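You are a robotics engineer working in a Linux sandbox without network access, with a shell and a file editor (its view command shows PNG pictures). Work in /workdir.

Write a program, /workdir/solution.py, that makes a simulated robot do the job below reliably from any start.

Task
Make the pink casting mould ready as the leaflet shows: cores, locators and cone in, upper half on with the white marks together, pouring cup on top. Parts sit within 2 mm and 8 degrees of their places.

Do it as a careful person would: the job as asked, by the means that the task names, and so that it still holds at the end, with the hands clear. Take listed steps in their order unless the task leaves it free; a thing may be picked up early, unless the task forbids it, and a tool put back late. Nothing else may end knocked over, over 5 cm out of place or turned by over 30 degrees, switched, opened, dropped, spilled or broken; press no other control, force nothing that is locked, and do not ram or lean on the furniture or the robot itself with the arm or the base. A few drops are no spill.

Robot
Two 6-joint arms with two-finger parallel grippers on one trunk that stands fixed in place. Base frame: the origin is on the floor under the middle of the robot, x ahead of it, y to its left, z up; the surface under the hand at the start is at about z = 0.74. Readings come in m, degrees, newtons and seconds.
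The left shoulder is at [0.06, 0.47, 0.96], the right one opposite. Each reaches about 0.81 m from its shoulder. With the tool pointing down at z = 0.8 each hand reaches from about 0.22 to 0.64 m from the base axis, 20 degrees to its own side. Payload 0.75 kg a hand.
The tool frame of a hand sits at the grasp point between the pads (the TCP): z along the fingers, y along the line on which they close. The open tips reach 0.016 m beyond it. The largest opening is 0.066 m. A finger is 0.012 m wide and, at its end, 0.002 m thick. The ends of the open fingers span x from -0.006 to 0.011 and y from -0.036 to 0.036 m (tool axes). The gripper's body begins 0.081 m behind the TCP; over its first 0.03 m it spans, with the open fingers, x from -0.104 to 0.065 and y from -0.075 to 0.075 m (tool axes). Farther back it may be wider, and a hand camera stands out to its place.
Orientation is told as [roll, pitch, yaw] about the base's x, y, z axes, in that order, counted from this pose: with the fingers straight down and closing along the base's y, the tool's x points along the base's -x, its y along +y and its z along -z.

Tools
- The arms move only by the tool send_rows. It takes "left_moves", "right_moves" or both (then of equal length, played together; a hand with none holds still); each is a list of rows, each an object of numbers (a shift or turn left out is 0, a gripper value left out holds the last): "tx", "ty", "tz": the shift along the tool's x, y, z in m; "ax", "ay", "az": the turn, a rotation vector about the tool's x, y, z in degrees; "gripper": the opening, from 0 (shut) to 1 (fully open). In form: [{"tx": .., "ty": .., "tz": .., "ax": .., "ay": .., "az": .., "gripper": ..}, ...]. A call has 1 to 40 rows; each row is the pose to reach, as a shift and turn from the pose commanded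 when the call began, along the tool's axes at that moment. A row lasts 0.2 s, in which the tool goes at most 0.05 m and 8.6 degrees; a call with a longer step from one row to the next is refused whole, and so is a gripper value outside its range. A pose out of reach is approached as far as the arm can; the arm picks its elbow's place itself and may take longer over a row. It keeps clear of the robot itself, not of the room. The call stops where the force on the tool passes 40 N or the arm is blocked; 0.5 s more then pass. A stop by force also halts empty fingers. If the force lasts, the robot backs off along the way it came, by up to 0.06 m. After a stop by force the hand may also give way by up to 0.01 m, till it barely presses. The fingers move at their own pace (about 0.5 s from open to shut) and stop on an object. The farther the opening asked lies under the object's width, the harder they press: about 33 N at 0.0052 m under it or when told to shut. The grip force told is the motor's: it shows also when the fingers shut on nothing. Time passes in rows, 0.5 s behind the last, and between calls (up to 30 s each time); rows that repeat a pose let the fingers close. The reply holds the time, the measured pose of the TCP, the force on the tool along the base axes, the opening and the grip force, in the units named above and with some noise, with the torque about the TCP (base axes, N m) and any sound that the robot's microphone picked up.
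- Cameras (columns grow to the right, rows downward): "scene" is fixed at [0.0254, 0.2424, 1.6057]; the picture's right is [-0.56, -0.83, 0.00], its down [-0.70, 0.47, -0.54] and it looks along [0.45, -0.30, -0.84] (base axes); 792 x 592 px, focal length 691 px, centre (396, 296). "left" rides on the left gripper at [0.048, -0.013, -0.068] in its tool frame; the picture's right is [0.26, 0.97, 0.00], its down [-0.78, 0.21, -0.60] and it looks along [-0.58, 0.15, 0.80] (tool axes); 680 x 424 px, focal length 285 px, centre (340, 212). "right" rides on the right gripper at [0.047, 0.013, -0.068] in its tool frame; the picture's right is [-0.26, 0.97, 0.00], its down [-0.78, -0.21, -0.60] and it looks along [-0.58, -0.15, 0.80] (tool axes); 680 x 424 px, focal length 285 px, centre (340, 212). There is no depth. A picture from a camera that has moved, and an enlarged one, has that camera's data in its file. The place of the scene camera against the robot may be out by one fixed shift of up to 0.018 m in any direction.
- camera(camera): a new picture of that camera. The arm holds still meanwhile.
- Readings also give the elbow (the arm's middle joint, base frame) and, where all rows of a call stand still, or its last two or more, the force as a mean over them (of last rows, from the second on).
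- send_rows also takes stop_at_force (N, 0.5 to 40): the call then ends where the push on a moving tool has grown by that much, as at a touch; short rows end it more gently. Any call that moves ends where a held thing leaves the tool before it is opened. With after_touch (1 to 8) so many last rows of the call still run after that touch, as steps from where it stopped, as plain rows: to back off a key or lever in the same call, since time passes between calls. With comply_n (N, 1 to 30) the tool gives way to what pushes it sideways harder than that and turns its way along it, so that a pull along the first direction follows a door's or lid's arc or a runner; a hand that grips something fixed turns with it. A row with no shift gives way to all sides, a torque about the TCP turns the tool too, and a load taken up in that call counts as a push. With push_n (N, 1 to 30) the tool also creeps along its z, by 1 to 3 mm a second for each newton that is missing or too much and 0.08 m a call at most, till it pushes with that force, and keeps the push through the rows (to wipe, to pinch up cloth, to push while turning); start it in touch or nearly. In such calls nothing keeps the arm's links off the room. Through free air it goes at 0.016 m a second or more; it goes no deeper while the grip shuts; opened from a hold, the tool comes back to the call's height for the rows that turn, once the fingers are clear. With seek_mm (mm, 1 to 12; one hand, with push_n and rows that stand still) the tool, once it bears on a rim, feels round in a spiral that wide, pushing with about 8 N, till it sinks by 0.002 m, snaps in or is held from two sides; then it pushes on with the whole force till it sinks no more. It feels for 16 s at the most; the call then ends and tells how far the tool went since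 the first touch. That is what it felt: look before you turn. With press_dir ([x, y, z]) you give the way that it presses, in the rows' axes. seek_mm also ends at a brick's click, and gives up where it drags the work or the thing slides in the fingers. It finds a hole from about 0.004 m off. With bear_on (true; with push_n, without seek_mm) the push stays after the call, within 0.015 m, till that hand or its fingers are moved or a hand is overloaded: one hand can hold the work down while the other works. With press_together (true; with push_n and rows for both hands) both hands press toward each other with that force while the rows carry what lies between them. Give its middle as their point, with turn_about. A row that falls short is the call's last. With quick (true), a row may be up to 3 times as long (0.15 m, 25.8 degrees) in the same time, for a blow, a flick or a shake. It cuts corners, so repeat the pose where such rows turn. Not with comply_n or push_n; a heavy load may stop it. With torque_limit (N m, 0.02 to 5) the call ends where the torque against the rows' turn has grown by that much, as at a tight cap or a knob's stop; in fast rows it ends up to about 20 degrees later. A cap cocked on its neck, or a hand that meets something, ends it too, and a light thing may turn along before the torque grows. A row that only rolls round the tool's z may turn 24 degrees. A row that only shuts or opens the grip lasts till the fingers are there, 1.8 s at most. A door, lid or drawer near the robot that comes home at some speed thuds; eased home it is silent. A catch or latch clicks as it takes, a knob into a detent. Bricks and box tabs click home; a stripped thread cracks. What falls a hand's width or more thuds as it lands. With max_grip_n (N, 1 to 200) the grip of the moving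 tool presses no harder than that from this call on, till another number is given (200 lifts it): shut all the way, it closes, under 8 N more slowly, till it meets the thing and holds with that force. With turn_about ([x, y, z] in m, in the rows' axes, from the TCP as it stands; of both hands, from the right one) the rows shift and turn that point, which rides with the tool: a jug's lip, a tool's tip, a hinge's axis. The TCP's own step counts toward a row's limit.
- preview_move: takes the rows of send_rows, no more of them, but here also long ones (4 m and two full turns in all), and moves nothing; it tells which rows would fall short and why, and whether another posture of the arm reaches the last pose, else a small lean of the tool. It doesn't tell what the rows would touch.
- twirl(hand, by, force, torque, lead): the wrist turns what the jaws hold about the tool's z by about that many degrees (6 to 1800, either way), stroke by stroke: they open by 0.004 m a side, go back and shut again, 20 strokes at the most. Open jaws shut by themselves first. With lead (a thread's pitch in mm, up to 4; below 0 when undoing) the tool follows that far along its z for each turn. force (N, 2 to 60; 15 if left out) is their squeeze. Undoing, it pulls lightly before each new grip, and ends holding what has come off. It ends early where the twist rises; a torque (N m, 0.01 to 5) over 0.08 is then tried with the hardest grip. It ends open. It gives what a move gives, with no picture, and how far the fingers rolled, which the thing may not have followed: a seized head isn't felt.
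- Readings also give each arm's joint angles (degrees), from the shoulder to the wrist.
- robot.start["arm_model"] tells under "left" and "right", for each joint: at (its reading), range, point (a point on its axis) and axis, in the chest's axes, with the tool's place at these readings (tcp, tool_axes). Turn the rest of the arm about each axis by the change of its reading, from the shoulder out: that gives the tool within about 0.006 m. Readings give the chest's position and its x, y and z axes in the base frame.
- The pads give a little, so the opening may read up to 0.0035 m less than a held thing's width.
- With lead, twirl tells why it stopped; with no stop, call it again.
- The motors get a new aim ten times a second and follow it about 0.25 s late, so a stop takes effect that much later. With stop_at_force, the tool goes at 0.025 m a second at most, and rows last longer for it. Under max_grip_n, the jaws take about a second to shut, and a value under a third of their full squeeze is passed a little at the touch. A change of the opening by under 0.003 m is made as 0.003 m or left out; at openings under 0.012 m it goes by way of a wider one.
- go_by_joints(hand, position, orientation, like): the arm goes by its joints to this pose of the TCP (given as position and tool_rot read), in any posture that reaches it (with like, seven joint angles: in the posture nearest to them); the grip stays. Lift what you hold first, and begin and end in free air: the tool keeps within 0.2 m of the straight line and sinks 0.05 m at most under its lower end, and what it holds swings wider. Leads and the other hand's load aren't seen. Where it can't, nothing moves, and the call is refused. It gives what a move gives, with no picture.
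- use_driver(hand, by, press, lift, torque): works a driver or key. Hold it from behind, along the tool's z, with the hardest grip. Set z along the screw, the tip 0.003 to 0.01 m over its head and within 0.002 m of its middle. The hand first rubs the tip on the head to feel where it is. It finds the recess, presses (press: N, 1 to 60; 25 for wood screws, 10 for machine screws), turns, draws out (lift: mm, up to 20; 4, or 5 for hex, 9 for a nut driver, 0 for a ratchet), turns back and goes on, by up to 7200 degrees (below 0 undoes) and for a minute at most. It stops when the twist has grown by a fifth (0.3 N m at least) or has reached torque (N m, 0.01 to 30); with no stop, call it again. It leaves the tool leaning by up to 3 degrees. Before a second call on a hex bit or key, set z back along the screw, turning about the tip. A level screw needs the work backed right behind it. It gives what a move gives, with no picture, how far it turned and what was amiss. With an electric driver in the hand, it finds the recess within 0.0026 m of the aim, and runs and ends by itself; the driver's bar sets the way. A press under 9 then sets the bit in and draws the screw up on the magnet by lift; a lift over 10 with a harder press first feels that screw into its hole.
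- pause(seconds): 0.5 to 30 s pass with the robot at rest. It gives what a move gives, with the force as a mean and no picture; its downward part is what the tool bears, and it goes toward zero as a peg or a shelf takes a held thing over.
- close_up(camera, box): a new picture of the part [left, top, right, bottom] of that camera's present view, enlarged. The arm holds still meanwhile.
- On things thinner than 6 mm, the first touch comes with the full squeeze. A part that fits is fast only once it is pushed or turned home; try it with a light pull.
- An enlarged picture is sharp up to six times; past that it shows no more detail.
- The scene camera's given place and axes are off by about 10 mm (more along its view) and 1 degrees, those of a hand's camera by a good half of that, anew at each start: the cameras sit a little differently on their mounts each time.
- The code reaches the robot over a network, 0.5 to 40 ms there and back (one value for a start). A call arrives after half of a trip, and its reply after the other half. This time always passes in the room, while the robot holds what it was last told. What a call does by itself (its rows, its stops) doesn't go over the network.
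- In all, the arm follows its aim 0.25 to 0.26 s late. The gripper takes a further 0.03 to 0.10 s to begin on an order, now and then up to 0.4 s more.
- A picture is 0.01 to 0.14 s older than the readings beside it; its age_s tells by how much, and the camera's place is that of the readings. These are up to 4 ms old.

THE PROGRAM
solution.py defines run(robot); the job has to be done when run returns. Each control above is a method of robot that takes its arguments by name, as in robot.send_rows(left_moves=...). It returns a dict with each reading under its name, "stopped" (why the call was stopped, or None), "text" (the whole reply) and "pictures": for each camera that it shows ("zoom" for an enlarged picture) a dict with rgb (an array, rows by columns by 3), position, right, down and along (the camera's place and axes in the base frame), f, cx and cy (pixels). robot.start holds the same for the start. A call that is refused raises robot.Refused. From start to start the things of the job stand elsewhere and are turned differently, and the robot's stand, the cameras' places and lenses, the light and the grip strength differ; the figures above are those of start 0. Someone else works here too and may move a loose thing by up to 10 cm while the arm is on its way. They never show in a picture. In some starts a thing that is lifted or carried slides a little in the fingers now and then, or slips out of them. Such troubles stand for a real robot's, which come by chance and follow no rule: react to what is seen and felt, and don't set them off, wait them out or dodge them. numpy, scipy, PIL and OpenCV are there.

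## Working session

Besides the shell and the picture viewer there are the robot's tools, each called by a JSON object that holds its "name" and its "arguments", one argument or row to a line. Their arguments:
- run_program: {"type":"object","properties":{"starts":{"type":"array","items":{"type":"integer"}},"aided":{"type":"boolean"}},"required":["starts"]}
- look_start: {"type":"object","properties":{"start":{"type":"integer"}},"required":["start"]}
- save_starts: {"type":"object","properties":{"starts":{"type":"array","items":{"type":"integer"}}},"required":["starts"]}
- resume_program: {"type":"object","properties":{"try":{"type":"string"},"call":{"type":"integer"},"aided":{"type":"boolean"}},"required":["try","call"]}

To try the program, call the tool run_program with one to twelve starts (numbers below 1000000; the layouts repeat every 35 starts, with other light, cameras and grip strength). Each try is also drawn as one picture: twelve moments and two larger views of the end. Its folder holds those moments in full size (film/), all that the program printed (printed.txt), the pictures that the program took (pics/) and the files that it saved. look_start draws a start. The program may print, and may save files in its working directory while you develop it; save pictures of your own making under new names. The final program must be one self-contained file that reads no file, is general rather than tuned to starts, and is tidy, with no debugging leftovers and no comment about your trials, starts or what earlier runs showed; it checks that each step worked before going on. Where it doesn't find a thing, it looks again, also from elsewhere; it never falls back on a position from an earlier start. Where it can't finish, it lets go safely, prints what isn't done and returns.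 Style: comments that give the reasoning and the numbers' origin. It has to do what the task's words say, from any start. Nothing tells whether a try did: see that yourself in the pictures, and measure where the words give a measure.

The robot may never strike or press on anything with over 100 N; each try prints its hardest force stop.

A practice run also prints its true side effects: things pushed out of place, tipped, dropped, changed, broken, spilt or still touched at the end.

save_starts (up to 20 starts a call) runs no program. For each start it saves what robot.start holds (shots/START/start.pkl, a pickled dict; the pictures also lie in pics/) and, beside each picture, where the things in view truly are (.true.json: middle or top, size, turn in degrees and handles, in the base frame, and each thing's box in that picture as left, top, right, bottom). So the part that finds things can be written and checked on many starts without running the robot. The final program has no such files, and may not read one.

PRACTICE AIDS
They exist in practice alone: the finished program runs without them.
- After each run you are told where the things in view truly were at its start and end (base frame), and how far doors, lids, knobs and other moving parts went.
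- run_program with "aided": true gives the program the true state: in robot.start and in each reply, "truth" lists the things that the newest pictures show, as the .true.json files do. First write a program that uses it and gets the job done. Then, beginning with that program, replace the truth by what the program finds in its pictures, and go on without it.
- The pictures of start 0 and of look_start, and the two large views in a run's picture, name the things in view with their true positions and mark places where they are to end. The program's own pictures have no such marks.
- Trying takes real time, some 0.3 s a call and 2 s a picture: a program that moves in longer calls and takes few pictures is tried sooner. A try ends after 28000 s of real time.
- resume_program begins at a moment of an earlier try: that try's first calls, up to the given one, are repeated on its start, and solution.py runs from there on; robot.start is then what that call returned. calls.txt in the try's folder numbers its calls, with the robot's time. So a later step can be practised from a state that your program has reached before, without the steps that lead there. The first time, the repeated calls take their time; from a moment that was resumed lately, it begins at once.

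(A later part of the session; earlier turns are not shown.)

```bash
cd /workdir && for d in runs/02[0-9]_* runs/030_*; do [ -f $d/log.txt ] && grep -v TEXT $d/log.txt | awk -v r=$(basename $d) '/INSERT/{ins=$3" "$4} /  seek/{s=$0; f=1} f&&/ down /{print r, ins, "|", s, "|", $0; f=0}' ; done | sed 's/  */ /g' | cut -c1-230
```

```text
020_start35 drop core | 232 seek [ 0.3 0.3 -8.3 -0.6 0.5 0. ] dt 5 | 233 down True [-0.3 -0.2 -0.2] [-0.2 -0.5 -0.1 -1.9 0.1 -4.7] [-3.4, -4.3, 0.8] TRUE [ 1.6 -1.4 -0.1] t1
020_start35 round core | 378 seek [ 0.4 -0.4 -10.7 0.2 -0.5 0.2] dt 11 | 379 down True [ 1. 0.1 -3.8] [ 1.8 -0.9 -1.8 -0.2 -1.1 0. ] [-1.9, -0.8, 2.7] TRUE [-1.8 1.3 1.7] t0
020_start35 round core | 404 seek [ 0.4 1.2 -9.7 0.4 -0.2 0.3] dt 7 | 405 down True [ 1.7 2. -1.2] [ 1.6 1.9 -0.2 -1.2 1.2 0.3] [-4.1, -6.1, 6.0] TRUE [-1. -1.3 0.2] t2
020_start35 locator [-26.3 | 480 seek [-0.3 1.8 -5.3 0.3 0.1 0.5] dt 7 | 481 down True [ 0.3 -0.2 -0.8] [-0.2 0.7 -2.2 0.1 0.5 0.4] [-0.5, 0.1, 6.1] TRUE [1.1 0.3 3.3] t5
020_start35 locator [72.4 | 514 seek [ 0.5 -1. -5.4 -0.5 0. -0. ] dt 7 | 515 down True [ 0. -0.4 -0.8] [ 0.2 -0.5 -0.9 -0.5 -0.9 -0.3] [0.9, -2.4, 4.2] TRUE [0.7 0.8 0.8] t1
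020_start35 upper half | 592 seek [ 0.4 -0.8 -10.5 0.2 0. -0.4] dt 7 | 593 down True [0.2 0.2 0. ] [0.3 0.1 0.1 0. 0.1 0.2] [-3.7, -4.3, -2.8] TRUE [ 0.3 0.6 -0.1] t0
020_start36 cone [ | 189 seek [ 0.8 -1.3 -3. -0. -0.1 0. ] dt 8 | 192 down False [ 1.3 -2.1 2. ] [ 2.7 -3.7 3. -11.8 -8.9 -0.4] [-6.8, 7.7, 5.5] TRUE [ 0.1 -0.7 0.4] t14
020_start36 locator [-72.4 | 608 seek [-4.1 -3.8 -5.3 0.4 0.1 0.1] dt 7 | 609 down True [-2.5 -2.7 -0.1] [-2.3 -2.7 1.2 -0.9 -0. 0.4] [1.9, 1.2, 0.3] TRUE [-0.1 1.5 -0.8] t1
020_start36 locator [-26.3 | 638 seek [-3.6 4.3 -5.1 0.2 -0.5 0.3] dt 14 | 640 down True [-2.6 2.6 1.3] [-2.7 3. 1.3 0.8 -0.1 -0.1] [-3.8, 2.8, 5.8] TRUE [-0.1 0.7 -0.2] t14
020_start37 drop core | 430 seek [-1.9 -2.5 -9.7 -0.3 1.3 1.3] dt 12 | 431 down True [-1.1 -1. -0.1] [-0.8 -1.4 0.3 0.4 1.5 0.5] [-2.4, -2.5, 4.0] TRUE [-1.6 1.7 -0.3] t1
020_start37 round core | 470 seek [ 6.7 4.7 -8.3 0.1 0.4 0.2] dt 19 | 471 down True [ 6.6 5.6 -1.2] [ 4.5 6.6 -2.3 2.5 4.7 -0. ] [-6.3, 8.5, 3.0] TRUE [ 1.8 -1.3 2.5] t1
020_start37 round core | 552 seek [-0.9 3. -6.6 -0.2 -0.6 0.3] dt 19 | 553 down True [-1. 3.6 0.1] [-0.9 3.3 0.1 0.2 -0.8 0. ] [-1.6, 2.2, 2.9] TRUE [-0.5 0.1 -0.1] t1
020_start37 locator [72.4 | 582 seek [-0.4 -1.1 -6.1 -0.2 -0.3 0.3] dt 14 | 583 down True [-0.6 -1.3 -2.2] [-1.2 -1.2 -1.4 -0.3 -0.6 1. ] [-1.9, -1.9, 4.5] TRUE [0.5 1.2 1.2] t1
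020_start37 locator [-26.3 | 612 seek [ 1.6 -1.1 -5.6 0.4 0.7 -0.3] dt 7 | 613 down True [ 0.2 -0.7 -0.6] [ 0.3 -1. 0.1 -0.2 1.1 0.4] [-3.0, 4.1, 2.1] TRUE [ 0.1 1. -0.9] t3
020_start37 locator [-72.4 | 660 seek [ 0.1 -0.2 -5.2 -0.5 0.3 0.3] dt 5 | 661 down True [0.5 0.4 0.6] [ 0.2 0.8 -1.6 -0.2 -0.1 0.3] [-3.2, -4.0, 5.3] TRUE [-0. 1.4 1.6] t1
020_start38 drop core | 226 seek [-4. 5.2 -7.7 -0.2 0.2 -0.2] dt 19 | 227 down True [-3.9 4.9 0.3] [-3.9 4.7 0.5 -1.1 0.3 -0.4] [-2.8, 3.8, 1.2] TRUE [ 2.7 -1.5 -0.5] t1
020_start38 drop core | 298 seek [ 1.8 -1.7 -7.8 0.1 0.1 -0.2] dt 9 | 299 down True [ 2. -1.3 0.5] [ 1. -0.5 0.4 2.3 3.5 -0.8] [-1.2, 0.1, 6.2] TRUE [-2.4 1.3 -0.3] t5
020_start38 locator [-72.4 | 468 seek [-1.8 4.2 -4.5 0.1 0. 0.1] dt 19 | 469 down True [-1.4 4.5 0. ] [-1.7 4.5 0.2 0.3 -1.2 0.3] [-3.3, 2.9, 1.5] TRUE [-0.1 -0.4 -0.1] t0
020_start38 upper half | 499 seek [ -0.5 -1.5 -13.4 1.6 -3.1 2.6] dt 10 | 500 down True [ 2.1 1.3 -0.1] [-0.2 0.1 -0. 0.4 -0.3 2.8] [-2.2, -5.9, -3.1] TRUE [ 0.8 -0.6 0. ] t0
020_start39 drop core | 281 seek [-0.1 0.3 -8.5 0.4 -0.1 -0.1] dt 6 | 282 down True [0.9 0.4 0.9] [0.8 0.3 0.6 0.1 0. 1. ] [0.8, -1.8, 7.9] TRUE [-2.5 -2.8 -0.5] t1
020_start39 drop core | 340 seek [-0.5 0. -8.9 -0.1 0. 0.1] dt 6 | 341 down True [-0.3 -0.2 -0.1] [-0.7 0.3 0.2 0.5 0.8 0.4] [0.9, -0.2, 3.1] TRUE [-1.2 -0. -0.1] t180
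020_start39 round core | 410 seek [ 0.2 -0.9 -9. 0.1 0.1 -0.1] dt 5 | 411 down True [ 0.1 0.3 -2.3] [ 0.8 0.2 -2.4 0. -2.2 -0.5] [2.4, -2.4, 7.5] TRUE [-0.6 -0.8 2. ] t1
020_start39 locator [-72.4 | 527 seek [-0.5 1.3 -3.4 -0.2 -0.3 0.1] dt 11 | 528 down True [0.1 0.9 0.8] [0.1 1.1 0.8 1.8 1. 0.1] [1.1, -1.1, 0.8] TRUE [-0.7 -0.9 -0.2] t1
020_start39 locator [-26.3 | 553 seek [-3.9 0.9 -4.9 1.4 0.4 0.1] dt 12 | 554 down True [-2.4 0.1 0.5] [-3.3 0. 1.4 0.8 -0.2 -0.2] [-2.3, 1.6, 5.9] TRUE [0.2 0. 0. ] t21
020_start39 locator [-26.3 | 621 seek [ 8.6 9.8 -13.8 0.6 0.1 0.3] dt 15 | 622 down True [ 9.9 9.1 -1.4] [8.7 6.5 1.6 0.5 0.1 0.2] [-1.5, 1.6, 7.5] TRUE [0.9 2.5 4.7] t5
020_start40 cone [ | 248 seek [ 0. -0.8 -5.3 -0. -1. 0.1] dt 8 | 249 down True [0.6 0.4 0.2] [ 1. 0.3 0.2 -0.5 -0.7 0.5] [-3.3, -5.4, 3.4] TRUE [-1. 0.6 0.1] t1
020_start40 drop core | 273 seek [-2.1 -1.3 -9.7 0.3 -0.2 0.3] dt 8 | 274 down True [-0.4 -0.5 0.3] [ 0.3 0.2 0.1 2.3 -2. 1.7] [-1.5, -2.0, 5.1] TRUE [ 1.6 1.9 -0.3] t3
020_start40 drop core | 299 seek [-1.1 3.4 -7.8 -0.3 -0. -0.3] dt 19 | 300 down True [-1.7 4.5 1. ] [-1.6 4.3 0.9 -0.8 0.2 -1.4] [-1.0, 0.9, 2.2] TRUE [ 2.1 -1.4 -0.9] t1
020_start40 round core | 416 seek [-0.4 0.1 -8.7 -0.7 -0.2 -0.1] dt 6 | 417 down True [ 0.3 -0.7 -1.4] [ 0.8 -0.2 -0.7 0.7 -0.9 -0.2] [-6.0, 8.3, 3.0] TRUE [-1.9 2.6 0.9] t1
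020_start40 round core | 444 seek [ 1.4 2.9 -8.6 1.1 0.9 0.5] dt 21 | 445 down True [ 0.2 3.8 -1.2] [-1.6 4.3 -2.4 2.2 4.8 0.7] [-2.8, 3.6, 5.6] TRUE [-0.8 2.1 2.3] t1
020_start40 round core | 473 seek [-4.1 3.5 -6.8 0.5 -0.4 0.4] dt 20 | 474 down True [-4.3 4. -0.1] [-4.3 4.1 0.2 0.6 -0.6 0.2] [-2.1, 3.4, 0.3] TRUE [-2. 2. -0.1] t1
020_start40 locator [72.4 | 546 seek [ 0.2 0. -3.5 -1.2 0. 1.4] dt 19 | 549 down True [ 0.5 -0.8 1.4] [-0.4 -0.7 1.5 -1.9 -3. 2. ] [-1.5, -4.6, 3.5] TRUE [ 1.4 1. -0.3] t1
020_start41 drop core | 221 seek [-2.2 6.4 -8. -0.3 0.3 -0. ] dt 19 | 222 down True [-2.3 6. -0.1] [-2.5 6.2 0.1 0.5 0.5 0.6] [-0.2, 0.6, 7.0] TRUE [ 1.9 -2. -0.2] t0
020_start41 locator [-26.3 | 599 seek [-6.3 1.4 -5.9 0.5 0.1 0.4] dt 9 | 600 down True [-5.2 0.5 -0.4] [-5.4 0.2 0.3 -2.7 0.8 0.2] [1.3, -1.3, 5.7] TRUE [-0.8 -0.3 -0.1] t1
020_start41 upper half | 671 seek [ 1.8 0.1 -11.6 -0.2 -0.3 -0.2] dt 7 | 672 down True [0.6 1.3 0.3] [ 0.5 1.3 0.3 0.1 0.3 -0.2] [-2.9, -2.5, 0.0] TRUE [-1.3 -0.2 -0.3] t0
020_start41 pouring cup | 703 seek [ 0.8 -1.1 -12.5 0.2 0. -0.2] dt 5 | 704 down True [-0.4 0.2 0. ] [ 0.1 0.2 0.2 -0. -0.6 -0.1] [-1.3, 2.0, 1.9] TRUE [-1. -0.3 -0.6] t1
020_start42 drop core | 196 seek [-0.9 -3.5 -8.5 0.2 -0.5 0.5] dt 20 | 197 down True [-0.9 -3.9 -0.3] [-1. -4. -0.3 0.1 -0.1 0.7] [0.7, 0.6, 1.7] TRUE [2. 1.7 0.1] t0
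020_start42 drop core | 228 seek [-1. 0.7 -7.7 -0.3 -0.2 0.1] dt 6 | 229 down True [-0.3 0.1 -0.2] [-0.6 0.4 0.5 0.3 0.3 -1.8] [-2.3, 2.0, 3.0] TRUE [ 1.2 -4.9 -0.4] t4
020_start42 locator [-26.3 | 468 seek [ 0.3 -0.1 -5.6 -0.3 -0.1 0.1] dt 7 | 469 down True [0.4 0.4 0.1] [ 0.3 0.1 0.1 -1.6 1.6 -0.1] [-1.5, -1.5, 2.1] TRUE [ 0.5 -0.9 -0.3] t1
020_start42 locator [-72.4 | 494 seek [ 5.6 -11.1 -0.7 0.7 -0.6 0.4] dt 16 | 495 down False [ 6.4 -9.6 5.2] [ 6.1 -10. 6.2 -0. 2.8 -0.3] [-3.6, -4.0, 5.1] TRUE [ 1.1 -0.4 -0.2] t2
020_start43 drop core | 181 seek [-2.6 -3.8 -9.2 0.6 -0.6 0.7] dt 20 | 182 down True [-2. -3.2 0.6] [-1.7 -3.3 0.2 -1. -3.3 -1.2] [-3.2, 4.9, 0.8] TRUE [ 0.7 -1. -0. ] t1
020_start43 drop core | 260 seek [ 0.1 -0.3 -7.8 -0.5 0.4 0.2] dt 5 | 261 down True [-0. -0.1 -0.2] [ 0.5 1.4 -0.4 2.5 -0.8 0.3] [3.7, -3.5, 1.1] TRUE [-3.7 -1.4 0.1] t1
020_start43 round core | 283 seek [-2.1 2.8 -9.6 -0.2 -0.6 0.4] dt 8 | 284 down True [-0.2 1.4 -1.1] [-0.2 1.9 -2.3 -2.4 -1.8 0.6] [-0.1, 0.7, 5.2] TRUE [-1.3 -0.3 3.5] t6
020_start43 round core | 363 seek [ -1. 1.9 -10.6 -0.2 -0.4 0.1] dt 6 | 364 down True [-0.7 1. -1.9] [-0.7 0.9 0.1 0. -0.7 -0.4] [-0.5, 2.1, 4.9] TRUE [-2. 0.9 0. ] t1
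020_start43 locator [72.4 | 444 seek [ 0.1 -1.4 -5.5 -0.1 0.1 -0.1] dt 5 | 445 down True [ 0.8 0. -0.6] [ 2. -0.4 -0.5 0.1 -0.6 0.2] [-0.2, 0.4, 2.8] TRUE [-4.1 2.7 0.4] t1
020_start44 drop core | 367 seek [ 2.6 -0.9 -6.4 1.2 0.6 -0. ] dt 19 | 370 down True [4.8 1.8 1.4] [ 4.1 0.1 2.1 -4.8 9.2 11.2] [-3.1, -4.2, 9.3] TRUE [-4.5 -4.4 3.1] t166
020_start44 drop core | 401 seek [ 1.1 1.2 -8.1 -0.1 -0.3 0.2] dt 5 | 402 down True [ 1. 1. -0.5] [ 0.8 0.5 -0.4 -0.8 0.6 -0.9] [-2.9, -1.2, 3.7] TRUE [-1. -3.6 0.2] t179
020_start45 cone [ | 178 seek [-0.2 -0.7 -5.1 -0.4 -0.2 0. ] dt 4 | 179 down True [ 0. -0.2 -0.1] [ 0.1 -0.3 -0.1 -0.1 0.2 -0.2] [0.1, 1.1, 4.0] TRUE [0. 0.5 0.2] t0
020_start45 drop core | 227 seek [-3.3 2.8 -5.5 0.4 -0.3 0.2] dt 11 | 230 down True [-2.2 1.4 3.3] [-0. -0.3 3.9 -5.6 -7.6 -0.6] [-2.0, 3.7, 6.7] TRUE [ 2.6 -2.8 0.1] t12
020_start45 round core | 350 seek [ 0.8 4.1 -8.9 -0.1 -0.1 -0.3] dt 20 | 351 down True [-0.3 4.9 -1.2] [-0.4 5. -1.4 -0.9 0.8 -0.1] [-2.3, 0.9, 8.2] TRUE [ 0.7 -0.3 1.2] t0
020_start45 locator [-72.4 | 497 seek [-3.2 4. -5.7 -0.2 -0.4 -0. ] dt 15 | 500 down True [-2.1 4.2 1.5] [-0.8 2.3 1. -1.9 -1.8 -0.3] [-5.8, 6.6, 5.6] TRUE [0.5 2.6 0. ] t9
020_start45 upper half | 528 seek [ 3.9 -10.4 3. 0.4 0.4 -3.9] dt 13 | 529 down False [ 4.3 -10.3 15.8] [ 4.5 -10.3 15.8 0.6 -0.1 -3.7] [-2.0, -2.3, -2.7] TRUE [-0.5 -0.1 0.2] t1
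020_start45 upper half | 539 seek [-0.4 0.8 -7.6 0.2 0.6 0.7] dt 9 | 542 down True [0.2 2.8 1.1] [ 0.7 3.1 1.1 0.5 -0.4 2. ] [0.4, -1.0, -2.1] TRUE [-0.6 0.5 0.9] t1
020_start46 round core | 330 seek [ 0.2 0.2 -8.6 0.3 0.4 -0.3] dt 5 | 331 down True [-0.2 0.8 -0.9] [ 0.7 -0.7 -0.4 -3.4 -1.6 -0.6] [-3.3, -1.8, 4.9] TRUE [-0.5 1.4 0.4] t1
020_start46 round core | 380 seek [-0.1 0. -8.1 -1.2 -0.8 0.5] dt 6 | 381 down True [ 1.3 -1.1 -0.1] [ 1.2 -0.9 0.3 -0.7 0.3 1.3] [-1.0, 2.4, 5.9] TRUE [-0.4 1.1 0.7] t1
020_start46 locator [72.4 | 476 seek [-0.2 -0.6 -6.1 -0.4 -0.2 -0.2] dt 10 | 477 down True [ 0. 0.3 -1.3] [ 0.1 0.2 0.6 -0.4 -1.6 -0.5] [0.8, -2.9, 3.3] TRUE [ 0.6 0.4 -0.7] t1
020_start46 locator [-72.4 | 509 seek [-1.9 -5.2 -5. 0.7 0.2 -0.2] dt 10 | 510 down True [-1.3 -4.7 0.8] [-1. -4.5 2.7 0.2 0.3 -0.7] [-1.5, 0.1, 1.4] TRUE [0.4 1.1 0.3] t30
021_start47 drop core | 244 seek [ 0.1 1.4 -5.1 0.8 0.2 -0.2] dt 18 | 247 down True [2. 4.3 3.3] [ 1.3 2.3 3.5 -4.1 2.5 -2.5] [-6.7, -8.3, 9.9] TRUE [ 0.5 0.2 -0.3] t12
021_start49 locator [-26.3 | 482 seek [ 0.2 -0.2 -5.2 -0.1 -0.2 -0.1] dt 8 | 483 down True [ 0.4 -0.6 0.1] [ 0.1 -0. 0.4 0.8 0.3 -0.1] [-0.4, 1.3, 6.2] TRUE [ 1.9 -1.6 -0.3] t0
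021_start50 cone [ | 233 seek [-3. 0.4 -2.8 -0.7 0.1 -0.1] dt 18 | 234 down False [-2.7 0.6 5.4] [ 0.1 8. 11.2 6.5 -1.2 -0.1] [0.9, -0.1, 1.5] TRUE [ -1.9 -0.4 -10.5] t146
021_start50 cone [ | 344 seek [-4.5 3.6 -1.9 -0.7 -0.3 -0.3] dt 18 | 345 down False [-3.6 5.3 6.6] [-3.8 8.1 8.7 14.1 1.1 -0.4] [-1.0, -2.4, 6.4] TRUE [ 0.5 3.4 -8.5] t166
021_start50 cone [ | 436 seek [ 3.2 2.6 -1.1 -0.2 -0. 0.3] dt 18 | 437 down False [4.4 3.8 7.4] [-0.1 2.8 4.4 -3.9 7.8 0.4] [-4.0, -4.0, 3.5] TRUE [ 0.7 3.2 -4.2] t171
021_start50 cone [ | 449 seek [ 0.5 -4.8 -0.4 -0.2 -0.1 1. ] dt 18 | 452 down False [ 2.7 -3.8 3. ] [ 3.8 -5. 8.2 -4.1 4.4 0.7] [-1.6, -1.6, 12.6] TRUE [-0.6 4.1 -8.1] t177
021_start50 cone [ | 540 seek [-1.4 -5.6 0.1 -0.4 0.2 -0.1] dt 18 | 541 down False [-0.4 -4.5 8.5] [-0.8 -4.6 8.3 0.2 1.1 -0.2] [-3.4, -4.9, 3.6] TRUE [-0.6 3.5 -8.2] t178
021_start50 cone [ | 553 seek [-3. 4.2 0.7 -0.5 -0.1 0.8] dt 18 | 554 down False [-2.2 5.9 9. ] [-2.3 6.2 9.6 0.2 -0.2 0.6] [0.5, -0.1, 2.7] TRUE [ 0.3 2. -9.5] t179
021_start50 cone [ | 598 seek [-1.2 1.9 -2. -0.2 0.3 0. ] dt 18 | 599 down False [-0. 2.5 6. ] [-1.4 5.9 8.1 18.1 6.3 0.5] [0.4, -0.8, 5.6] TRUE [-0.3 6.5 -7.3] t159
021_start51 cone [ | 206 seek [ 4. -1. -5.4 -0.5 0.4 -0.2] dt 15 | 207 down True [ 3.9 -2. -0.1] [ 3.8 -2. 0.3 -0.4 1.2 -0. ] [-1.7, 3.5, 4.3] TRUE [ 0.5 0.7 -0.1] t1
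021_start51 drop core | 243 seek [-1.3 -2.3 -8.4 0.3 0. 0.2] dt 9 | 244 down True [-0.4 -1. 0.4] [ 0.5 -0.5 0.3 2.3 -2.2 1.4] [-2.9, -1.7, 4.7] TRUE [ 5.8 0.4 -0.1] t3
021_start51 pouring cup | 623 seek [ 0.6 -0.5 -12.1 0.6 -0.7 -0. ] dt 7 | 624 down True [1.6 0.4 0.3] [ 0.3 -0.2 0. -0.1 0.6 0.2] [-1.9, -1.6, 0.8] TRUE [ 1. -2.6 -0.9] t1
021_start52 drop core | 281 seek [-0.1 -0.2 -8.1 -0. -0.1 -0.2] dt 4 | 282 down True [0.3 0.2 0. ] [ -1.3 2.7 2.7 11.2 20.9 -24.2] [0.2, 0.4, 3.1] TRUE [-3.6 1.7 -1.6] t1
021_start53 locator [-72.4 | 576 seek [-0.1 -0.2 -5.2 -0.2 -0.1 0.1] dt 6 | 577 down True [0.3 0.4 0.4] [-0.3 0.1 0.6 0.5 -0.3 0. ] [-4.0, -3.0, 4.7] TRUE [-0. 0.8 -0.3] t1
021_start54 locator [-26.3 | 582 seek [-0.4 -0.2 -4.9 0.1 0.1 -0. ] dt 4 | 583 down True [-0.1 -0.5 0.5] [-0.2 -0.3 0.6 1. -0.1 -0.1] [1.8, -0.1, 4.4] TRUE [ 2. -0.3 -0.4] t1
021_start54 upper half | 671 seek [ 0.5 -0.9 -11. 0. -1. -1.3] dt 9 | 672 down True [2. 0.9 1. ] [ 1.1 0.4 1. -0.4 -0.1 -0.4] [-4.8, -4.5, -1.3] TRUE [ 0.7 0.7 -0. ] t1
021_start55 cone [ | 229 seek [ 0.9 -0.1 -4.2 -1.9 0.1 0.7] dt 14 | 230 down True [ 1.8 -1.5 0.9] [ 1.9 -2.3 1.3 -6.5 0.5 1.3] [-2.2, 2.3, 2.5] TRUE [-0.4 -0. -0.3] t7
021_start57 cone [ | 237 seek [-1.6 -5.8 -5.8 -0.6 0.8 -0. ] dt 18 | 240 down False [-1.6 -5.5 1.6] [ 1.4 -1. 3.9 17.3 -10. 0.4] [0.8, 1.4, 6.3] TRUE [ 0.8 4.5 -5.1] t141
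021_start57 drop core | 337 seek [-0.3 -0.6 -8.4 0.3 -0.2 -0.1] dt 9 | 338 down True [-0.5 -0.2 0.4] [ 0.1 0.4 0.4 2.4 -1.1 -0.7] [-2.8, -3.7, 4.2] TRUE [ 2.2 2.5 -0.4] t3
021_start57 cone [ | 660 seek [-1.6 1.1 -4.4 -0.1 -0.2 0.5] dt 12 | 661 down True [-0.8 0.8 0.4] [-0.8 0.8 1. -0.7 -1.5 0.9] [-2.3, 3.0, 4.2] TRUE [-0.2 -1.3 0.3] t2
021_start58 locator [-72.4 | 465 seek [-0.5 0.5 -5.6 -0.6 -1.1 -0.2] dt 6 | 466 down True [ 0.7 -1.2 -0.5] [ 0.7 -1. -0.2 -0.4 -1.4 0. ] [-4.5, 8.3, 4.3] TRUE [ 0.4 -0.6 0.1] t1
024_start58 locator [-72.4 | 769 seek [-0.3 0.9 -5.4 -0.2 -0.4 0. ] dt 6 | 770 down True [-0.2 0.3 0.8] [-0.3 0.6 0.8 1.4 -0.2 -0.4] [-1.4, 2.7, 6.3] TRUE [ 0.4 -0.8 -0.8] t3
026_start15 drop core | 224 seek [ -1. -1.6 -10.4 -0.3 -0.1 0.1] dt 9 | 225 down True [ 0.7 -0.4 -0.5] [ 0.2 0.5 -0.1 1. 0.9 1.8] [-4.5, -4.0, 2.7] TRUE [-2.1 1.8 -0.2] t1
026_start15 drop core | 360 seek [ 1.9 1.9 -4.4 0.2 -0.1 1.3] dt 18 | 363 down False [ 3.1 -0.6 6. ] [ 2.1 -6.2 8.7 -19.3 5.1 8.9] [-2.8, 6.7, 10.6] TRUE [ 1. 1.3 -1.1] t25
026_start15 locator [-26.3 | 527 seek [-4.6 3.5 -5.8 0.5 -0.2 0.2] dt 8 | 528 down True [-2.9 2.2 -0.9] [-3.7 2.2 -0.3 0.4 1.4 0.2] [-0.7, -0.1, 5.7] TRUE [0.1 0.4 0.1] t5
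026_start15 locator [72.4 | 554 seek [-2.9 2.9 -6.3 -0.7 -0.5 0.2] dt 9 | 555 down True [-2.1 1.4 -0.6] [-2.1 2.6 0.6 2.4 -0.4 0.1] [-1.9, 4.3, 6.5] TRUE [ 0.2 -0.6 -0.5] t2
026_start26 drop core | 406 seek [-7.2 6.4 -1.8 -0.3 0.1 0. ] dt 18 | 407 down False [-6.7 7.6 8.8] [-5.9 8.1 10.6 1. -1.8 2.8] [-0.6, -1.6, 2.5] TRUE [ 3. -0.4 -0.6] t178
026_start26 drop core | 419 seek [-9.7 7.9 -1. -0.3 -0. 0. ] dt 14 | 420 down False [-9.1 8.6 9.6] [-9. 8.5 9.8 -0.7 0.1 1. ] [-2.7, -2.2, 8.3] TRUE [ 2.3 -0.5 0.2] t179
026_start26 drop core | 433 seek [-7.1 6. -0.8 -0.3 0.1 -0.1] dt 13 | 434 down False [-6.4 7.3 9.2] [-5.9 7.7 9.6 0.9 -0.3 -3.1] [-1.2, -0.8, 7.1] TRUE [ 1.8 -0.5 0.3] t179
026_start26 drop core | 446 seek [ 4.4 -9.5 -0.4 -0.1 0.1 0.1] dt 16 | 447 down False [ 4.1 -9.6 9.7] [ 4.8 -9.7 13.7 -3.6 9.6 9.8] [-0.5, -1.1, 5.2] TRUE [-0.3 -1.2 -3.5] t180
026_start26 round core | 531 seek [-0.4 0.2 -8.7 -0.4 -0.2 0.1] dt 7 | 532 down True [ 0.1 -0.5 -1.7] [ 0.4 -0.8 -1.3 -1.4 -0.2 -0.1] [-4.1, 7.2, 3.9] TRUE [-1.4 -2. 1.3] t1
026_start26 locator [-26.3 | 652 seek [-12.4 -4. -0.3 -0.8 0.5 0.9] dt 11 | 653 down False [-11.6 -5.5 6.1] [-11.7 -5.5 6.3 -2.1 1.2 1.4] [0.0, 0.7, 3.6] TRUE [-0.7 -3.3 0.2] t1
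026_start26 locator [-26.3 | 668 seek [-0.2 0.5 -5.1 -0.2 -0.3 -0.5] dt 6 | 669 down True [0.5 0.2 0.4] [ 0.4 -0.3 0.5 -2.3 -0.1 -0.6] [-0.7, 0.3, 2.8] TRUE [-1.7 -3.2 0. ] t1
026_start26 locator [72.4 | 725 seek [-0.1 0.2 -5.7 -0.4 -0.3 -0.1] dt 9 | 726 down True [ 0.5 -0.8 -1.5] [-0. -0.7 -1.2 0.3 0. -0.2] [-2.6, 4.8, 3.4] TRUE [-0.4 -1.7 1. ] t0
026_start45 drop core | 210 seek [-0.4 -0.2 -8.7 -0.3 -0.4 -0.1] dt 6 | 211 down True [-0.3 -0.8 0.2] [-0.6 -0.9 0.4 -0.3 -0. -0.8] [-3.0, 3.6, 4.3] TRUE [-1.1 -0.6 -0.2] t0
026_start45 drop core | 239 seek [-0.2 0.6 -8.5 0.1 0.1 0. ] dt 6 | 240 down True [-0.5 0.3 -0.2] [-0. -0.1 -0.1 -1. -1.3 0.6] [0.9, -1.3, 8.8] TRUE [ 2. -1.6 -0.2] t2
026_start45 drop core | 272 seek [ 0.1 -0.1 -7.6 -0. -0.1 -0.1] dt 7 | 273 down True [0. 0.3 0.4] [0.2 0.5 0.1 0.7 0.1 1.8] [-2.3, -3.0, 2.7] TRUE [ 2.9 1.6 -0.2] t0
026_start45 upper half | 520 seek [ 0.7 -0.8 -10.7 0.3 -0.6 0.4] dt 7 | 521 down True [1.4 1.2 0. ] [ 0.8 0.7 0.2 -0. 0.1 0.9] [-1.8, -2.1, -3.9] TRUE [ 0.1 0.2 -0.2] t0
026_start57 locator [72.4 | 458 seek [-2.4 -2.6 -5.2 0.4 0.3 0.1] dt 8 | 459 down True [-1.1 -0.8 0.5] [-1.1 -0.8 0.7 0.9 -1. 0.2] [-2.1, -0.9, 3.7] TRUE [0.4 0.8 0.3] t11
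026_start59 locator [-72.4 | 559 seek [ 1.9 2.5 -4.5 -0.6 0.4 -0.1] dt 10 | 560 down True [1.3 2. 1. ] [ 0.8 0.9 0.2 -5.2 2.5 0. ] [-1.2, -0.5, 5.1] TRUE [ 0.6 -0.2 1.3] t11
026_start60 cone [ | 167 seek [ 0.2 -0. -5.4 0.3 0.2 -0.5] dt 10 | 168 down True [ 0.7 -1.2 -0.1] [ 0.9 -1.7 0.2 -2.2 0.4 -0. ] [-3.2, 3.8, 3.1] TRUE [ 0.1 0.5 -0.2] t2
026_start61 locator [-26.3 | 591 seek [ 0.1 0.3 -5.2 -0.6 0.4 0.2] dt 6 | 592 down True [ 0.5 -0.3 0.4] [ 0.4 -1.7 0.6 -0.9 2.4 1.2] [-2.5, 3.2, 3.0] TRUE [ 0.8 0.9 -0.1] t2
026_start62 round core | 291 seek [ -1.8 0.9 -13.1 -0.9 -0.9 0. ] dt 15 | 292 down True [ 0.5 -0.3 -4.9] [ 2.7 0.2 -2.2 -1. -4.5 0. ] [-1.6, 1.5, 4.3] TRUE [-1.6 -0.5 2.4] t2
026_start62 round core | 359 seek [ 0. 0.6 -9. -0.5 -0.8 -0.2] dt 8 | 360 down True [ 1.4 -0.7 -0.5] [ 1.4 -0.7 -0.8 -0.1 -0.9 -0.3] [-0.2, 1.0, 4.7] TRUE [-0.3 0.8 0.7] t179
026_start62 locator [-26.3 | 410 seek [-0.4 1.3 -6.5 0.3 0.1 0.1] dt 10 | 411 down True [ 0.4 -0.2 -0.7] [-0.2 -1. -1.3 -0.3 0.8 0.5] [-0.4, 1.0, 5.1] TRUE [1.6 0.4 1.5] t1
026_start62 locator [-72.4 | 459 seek [-1.5 3.2 -4.9 0.1 -0.5 0.5] dt 19 | 460 down True [-1.4 3. -0.6] [-1.7 3.6 0.2 2.1 0.6 0.3] [-1.4, 3.0, 1.2] TRUE [ 0.3 -1.4 0.1] t1
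026_start62 upper half | 564 seek [ -0.9 0. -10.3 -0.2 -0.4 0.8] dt 7 | 565 down True [-0.1 0.9 0.7] [-0.3 1. 0.8 0.2 -0.2 0.5] [0.4, -1.0, -3.3] TRUE [-0.7 1. 0.2] t1
026_start63 cone [ | 174 seek [ 3.8 -6.4 -1.4 0.3 -0.8 -0.2] dt 18 | 175 down False [ 5.7 -7.3 4.3] [ 8.4 -9.5 3.1 -5.8 -6.2 -0.5] [-6.0, 9.0, 3.9] TRUE [-2.2 2.2 3.2] t16
027_start59 drop core | 219 seek [ 1.5 0.2 -10.3 0.7 -1. -0.7] dt 9 | 220 down True [ 0.3 -0.3 -1. ] [ 0.3 -0.3 -1.6 2.6 -0.3 -1.2] [0.1, -1.3, 7.3] TRUE [-3.1 2.4 1.8] t4
029_start64 cone [ | 169 seek [-2.2 -1.4 -5.4 0.3 0.1 0. ] dt 13 | 170 down True [-0.6 0.1 0.6] [-0.1 0.2 1. 1. -4.9 0.5] [-1.6, -1.1, 4.5] TRUE [-0. -0.2 -0.1] t8
029_start64 locator [72.4 | 424 seek [-0.4 0. -4.1 0.1 -0.6 0.1] dt 8 | 425 down True [-0.5 -0.2 0.5] [ 1.2 -0.6 0.3 -0.9 -3. -0.2] [-1.9, 5.1, 3.9] TRUE [-2.2 0.2 0.8] t9
029_start65 locator [-72.4 | 572 seek [-0.1 -0.2 -5.2 -0.1 -0.1 -0. ] dt 7 | 573 down True [ 0.3 -0.9 0.6] [-0.7 0.2 1. 3.1 2.6 -0.2] [-7.8, 8.5, 3.6] TRUE [ 1.3 -0.6 -1.1] t4
029_start66 drop core | 200 seek [ 0.2 0.2 -8.9 -0.4 -0.2 0.1] dt 7 | 201 down True [-0. -0.4 0.2] [-0.4 -0.1 0.4 0.5 1.4 -0.3] [0.8, -0.7, 8.0] TRUE [-0.5 1.1 -0.3] t1
029_start66 drop core | 255 seek [ 0.8 0.6 -7.5 -0.7 -0. -0.4] dt 8 | 256 down True [0.4 0.2 1. ] [ 0.5 0.2 1. -1.2 0.5 -0.2] [-2.3, 3.3, 2.3] TRUE [-1.7 -2.8 -0.9] t5
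029_start67 cone [ | 159 seek [ 0.2 0.1 -5.3 -0.3 -0.5 0.2] dt 10 | 160 down True [ 1.1 -1.1 -0.4] [ 1.3 -1.2 0. -0.2 -0.5 0. ] [-1.1, 1.8, 1.9] TRUE [-0.3 0.4 0. ] t0
029_start67 drop core | 188 seek [-0.5 0.5 -8.1 -0.3 -0.4 0.1] dt 6 | 189 down True [-0.1 -0.2 0.2] [-0.1 -0.2 0.6 -0.9 -0.6 -0. ] [-3.4, 3.8, 2.7] TRUE [ 2.7 -3.3 -0.6] t2
029_start67 drop core | 353 seek [-9. 8.6 -0.6 -0.3 -0. -0.1] dt 14 | 354 down False [-7.8 9.2 9.8] [-6.6 8.6 11.1 -2.8 -2.6 37.9] [-3.3, -2.8, 6.2] TRUE [-3.3 1.1 -1.1] t179
029_start68 drop core | 185 seek [-1.6 1.8 -6.1 -0.1 -0.1 0. ] dt 7 | 187 down False [-0.4 0.4 0.6] [ 0.5 -0.9 1.4 -5.3 -3.5 0.6] [-4.4, 4.7, 5.5] TRUE [ 2.1 -1.8 -0.4] t6
029_start68 drop core | 199 seek [ -0.8 0.5 -10.1 -0.4 -0.4 0. ] dt 13 | 200 down True [ 0.2 -0.7 -1.1] [ 1.3 -2. 0.7 -5.8 -5. 0.4] [-5.6, 7.8, 3.2] TRUE [ 1.2 -0.7 0.5] t7
029_start69 drop core | 353 seek [ 3.7 -8.7 -2.8 0.5 0.2 0.1] dt 18 | 356 down False [ 6.4 -4.7 4.6] [ 6.4 -0.9 10.1 13.1 -5.7 46. ] [-3.0, -3.3, 11.7] TRUE [-1.3 0.7 0.1] t177
029_start69 drop core | 398 seek [-4.9 6.9 -8.3 0.3 0.3 0.4] dt 13 | 401 down False [-3.4 4.8 1.7] [ -0.1 -4.6 3.9 -37.2 -18.4 5.3] [-6.4, 9.5, 8.3] TRUE [1.1 1. 4.1] t43
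029_start69 locator [72.4 | 629 seek [ 0.4 3.5 -5.2 -0.3 -0.3 0.3] dt 9 | 630 down True [0.4 2.1 0.3] [ 0.4 3.2 1.8 -0.5 -0.2 0.4] [-4.2, 9.7, 2.0] TRUE [ 0.1 -1.2 -0.3] t23
029_start70 drop core | 294 seek [-0.1 -0.2 -5.7 0.4 0.4 0.4] dt 13 | 297 down False [2.3 3.3 4.2] [ 2.3 3.3 4.2 1. 0.8 -0. ] [-7.6, -6.7, 9.6] TRUE [-0.4 -0.3 4.9] t22
029_start70 round core | 492 seek [ 1.3 0.6 -8.6 0.2 -0.2 0. ] dt 4 | 493 down True [ 0.8 0.2 -1.3] [-0.4 0.2 -0.3 -0.4 2.7 -0.3] [0.4, 0.0, 6.2] TRUE [ 0.6 -0.7 0.3] t2
029_start71 cone [ | 165 seek [-2. 4.3 -6.1 -0.3 0.1 -0.6] dt 19 | 166 down True [-0.9 3.3 -0.3] [-0.2 2.5 0.8 -3.3 -2.5 -0.6] [-5.7, 6.4, 1.8] TRUE [-0.4 -0.3 0.4] t4
029_start71 locator [-26.3 | 567 seek [ 0.1 0.1 -5.4 -0. 0.3 0. ] dt 6 | 568 down True [ 0.5 -0.7 -0.8] [ 0.4 -1.2 -1.5 -1.7 0.4 -0.5] [-4.1, 3.7, 4.7] TRUE [-1.8 2.5 1.2] t0
029_start71 locator [-72.4 | 616 seek [-2. -3.1 -5.7 0.7 -1.7 -0. ] dt 8 | 617 down True [-1. -2.4 -0.3] [-1.4 -2.5 -0.3 0. -1.3 0.2] [-7.0, -1.9, 2.7] TRUE [-0.2 2.7 0.9] t0
029_start73 drop core | 325 seek [-3.5 2.9 -3.6 0.1 -0.6 0.4] dt 18 | 328 down False [0.1 0.5 5.4] [ 1. -0.5 6.5 -0.2 -1. 8.6] [-2.3, 3.7, 11.1] TRUE [-1.3 1.4 1.3] t18
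029_start73 round core | 499 seek [ 0.1 0.1 -9.2 -0. -0. 0.1] dt 5 | 500 down True [ 0.5 -1. -2.2] [-0.6 1.7 -2.8 5.3 2. -0.2] [0.2, 0.5, 7.3] TRUE [ 0.3 -1.5 2.8] t1
029_start73 locator [72.4 | 532 seek [-1.9 1.2 -5.7 -0.7 -0.2 0.3] dt 19 | 533 down True [-2.1 1.1 -0.8] [-2. -0. -0.7 -3.4 -0.6 0.3] [-1.0, -3.5, 1.1] TRUE [ 0.5 -0.1 0.6] t1
029_start74 drop core | 289 seek [-0. 0.2 -8.1 0. -0.1 -0. ] dt 4 | 290 down True [ 0.3 0.1 -0.5] [-0.1 0.4 -0.3 1. 0.6 0. ] [-0.6, 1.8, 4.7] TRUE [-2.2 1.4 0. ] t1
029_start74 locator [-72.4 | 411 seek [-1.3 0.8 -5.3 -0.2 -0.1 0.2] dt 10 | 412 down True [-0.4 0. 0.6] [-0.1 0.1 0.4 0.8 0.1 0.4] [-2.3, 2.3, 2.4] TRUE [-0.6 0.1 -0.4] t3
029_start74 upper half | 502 seek [ 0.7 -1.1 -7.8 1.5 -0.5 1.1] dt 8 | 505 down True [1.7 2.2 1.1] [ 0.7 1.6 1.2 1. -0.1 -0.2] [-2.6, -4.6, 0.3] TRUE [-0.2 -0.7 -0.2] t1
029_start75 drop core | 228 seek [-0.3 -0.6 -8.8 0.1 -0.1 0.1] dt 9 | 229 down True [0.4 0.6 0.5] [ 0.6 0.6 0.6 0.5 -0.8 1.5] [-4.1, -4.4, 4.0] TRUE [ 1.3 1.4 -0.8] t1
029_start75 locator [-72.4 | 516 seek [ 0.2 -0.3 -5.1 -0.4 -0.3 -0. ] dt 5 | 517 down True [ 0.6 -0.8 0. ] [-0.8 0.5 1. 1.9 1.4 -0.2] [-5.8, 7.2, 3.4] TRUE [ 1. -0.9 -0.9] t1
030_start76 cone [ | 166 seek [ 1.2 0.9 -5.4 0.3 -0. -0.2] dt 9 | 167 down True [0.1 0. 0.1] [ 0.1 -0.4 0.5 -2.4 1.3 0.3] [-0.9, 1.3, 3.8] TRUE [-0.3 -0.1 -0.4] t3
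030_start77 drop core | 210 seek [-0.2 -0.2 -8. 0.5 -0.2 -0. ] dt 12 | 211 down True [1.3 1.1 1.1] [ 1.2 0.1 1.3 -2.2 1.2 3. ] [-1.5, -1.4, 2.1] TRUE [ 1.3 1.2 -0.1] t2
030_start78 round core | 415 seek [ 0.1 -0.1 -7.7 0.7 -0.3 -0.6] dt 4 | 416 down True [ 0.2 -0.5 0.2] [-0.1 -0.2 0.3 2.2 0.3 -1.8] [-3.4, 8.4, 2.4] TRUE [-1.7 -0.3 -0. ] t3
030_start78 locator [-26.3 | 450 seek [ 0. -1.2 -5.9 0.1 -0.5 0.2] dt 8 | 451 down True [1. 0. 0.2] [ 0.7 0.3 -0.8 -0.5 -1.9 0.5] [-1.6, -0.4, 10.1] TRUE [ 0. -0.4 0.9] t2
030_start79 drop core | 228 seek [-0.9 -0.8 -8.6 0.2 -0.3 0.2] dt 8 | 229 down True [0.3 0.3 0.4] [ 0.2 0. 0.4 -0. -0. -0.2] [-2.8, -2.5, 4.0] TRUE [ 2.6 1.7 -0.4] t1
030_start79 round core | 459 seek [ 0.7 -0.5 -7.3 -0.1 -0. 0. ] dt 4 | 460 down True [ 0.6 -1.1 -0.3] [ 0.7 -1. -0.6 0.9 0.7 0.1] [-5.2, 6.9, 5.2] TRUE [-0.1 -0.4 0.7] t1
030_start79 locator [72.4 | 608 seek [ 0. 0.1 -5.6 -0.6 -0.6 -0.2] dt 6 | 609 down True [ 0.2 -0.5 0.3] [ 0.9 -0.7 0.4 -0.4 -0.5 -0.3] [-1.3, 2.3, 6.4] TRUE [-0.1 0.4 -0.3] t1
030_start79 upper half | 683 seek [ 1.1 -0.5 -11.2 0.6 -1. 0.5] dt 10 | 684 down True [1.9 1.1 0.2] [ 1.2 0.8 0.2 0.4 0.4 -0.2] [-5.1, -4.6, -2.3] TRUE [ 0.1 -0.9 -0.2] t0
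030_start80 round core | 344 seek [-3.8 3.4 -6.1 0.3 -0.4 0.3] dt 10 | 347 down False [-3. 1.6 2.1] [ 0.9 -0.9 3.9 -7.7 -12.3 0.3] [0.1, 0.4, 7.3] TRUE [ 1.1 -0.8 0.4] t14
030_start81 locator [72.4 | 496 seek [ 0.6 -1.7 -6. -0.4 -0.7 -0.2] dt 8 | 497 down True [ 1. -2.7 0.8] [ 2. -3.2 0.2 -0.9 0.2 -0.6] [-0.9, 0.9, 6.5] TRUE [-0.2 1.1 -0.1] t0
030_start82 drop core | 196 seek [-0.1 0.2 -6.2 -1.1 -0.7 0.2] dt 6 | 199 down False [ 1.8 -3. 2.4] [-0.2 0.3 2.8 10. 7.6 0.5] [-7.5, 9.0, 6.4] TRUE [-0.8 1.9 0.4] t11
030_start83 cone [ | 187 seek [-0.8 1.7 -3.6 -0.5 -0.4 0.1] dt 14 | 190 down False [ 0. -0.3 1.9] [ 1. -2.7 3.1 -14.1 -4.8 0.5] [-5.9, 10.9, 7.2] TRUE [ 0.1 -0.3 -0.5] t15
030_start84 cone [ | 187 seek [-0.4 -0.9 -5.8 0.3 0.2 0.2] dt 8 | 188 down True [ 0.4 0.5 -0.2] [0.3 0.8 0.4 2.5 0.7 0.1] [-1.5, -1.4, 6.1] TRUE [-0.3 -0.3 -0.3] t3
030_start84 locator [72.4 | 519 seek [ 0.3 -0.9 -5.9 1.1 -0.3 1.9] dt 20 | 521 down True [0.4 0.2 0.9] [ 1. -0.1 0.9 0.6 -1.2 1.6] [-1.4, 1.1, 4.4] TRUE [ 0.6 -1.2 -1.2] t0
030_start84 locator [-72.4 | 571 seek [-1. -3.7 -4.7 0.5 -0.2 -0.1] dt 11 | 572 down True [-0.1 -2.5 -0.3] [-0.1 -2.6 -0. 1.1 0. -0.7] [-4.2, -2.5, 5.6] TRUE [ 0.6 -1.1 1.3] t12
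030_start85 drop core | 410 seek [-3.7 -3.2 -8. -0.1 0.2 0. ] dt 19 | 411 down True [-2.8 -3.3 0.2] [-2.6 -3.5 0.4 -0.6 -0.6 2. ] [1.1, -0.9, 4.4] TRUE [ 1.1 2.3 -0.3] t0
030_start85 upper half | 636 seek [ -1.3 -2.9 -10.1 2.5 0.6 2.7] dt 8 | 639 down True [0.6 0.5 2.4] [ 0.1 -0.4 2.6 1.8 0.7 0.2] [-7.2, -4.8, 5.3] TRUE [-1.1 -0.6 -0.6] t2
030_start86 locator [-72.4 | 418 seek [ 0.4 0.2 -5.7 0. -0.3 0.3] dt 6 | 419 down True [0.8 0.4 0. ] [ 0.3 0. 0.7 -0.3 0.6 0.3] [-7.7, -4.1, 4.4] TRUE [ 1.4 0.1 -0.7] t2
030_start86 pouring cup | 566 seek [ 0.5 -0.1 -11.4 0.4 -0.7 0.2] dt 8 | 568 down True [1.6 1.1 0.9] [ 0.1 0.4 0.5 -0.9 1.1 1. ] [-2.9, -0.4, 4.5] TRUE [ 0.8 -1.7 -0.5] t1
030_start87 cone [ | 166 seek [-0.5 0.2 -1.5 0.2 -0.9 -0.4] dt 7 | 167 down False [ 1.6 -0.9 4.3] [ 2.6 -1.8 5.5 -5.4 -10.2 -2. ] [-1.3, 2.3, 4.7] TRUE [ 0.9 -0.3 -1.2] t15
030_start87 cone [ | 182 seek [ 0.6 -0.6 -4.2 -0.4 -0.3 -0.2] dt 9 | 183 down True [ 1.4 -1.3 0.5] [ 1.3 -1.4 0.7 -0.5 -0.3 -0.2] [1.1, -1.5, 2.6] TRUE [ 0.4 0.3 -0.4] t0
030_start87 round core | 336 seek [-1.2 2. -8.7 -0.2 -0.3 0.1] dt 19 | 337 down True [-0.3 0.9 -1.8] [-2.6 1.9 -2.6 2.6 3.8 0.1] [-7.6, 10.0, 3.0] TRUE [0.6 1.1 2.6] t1
```

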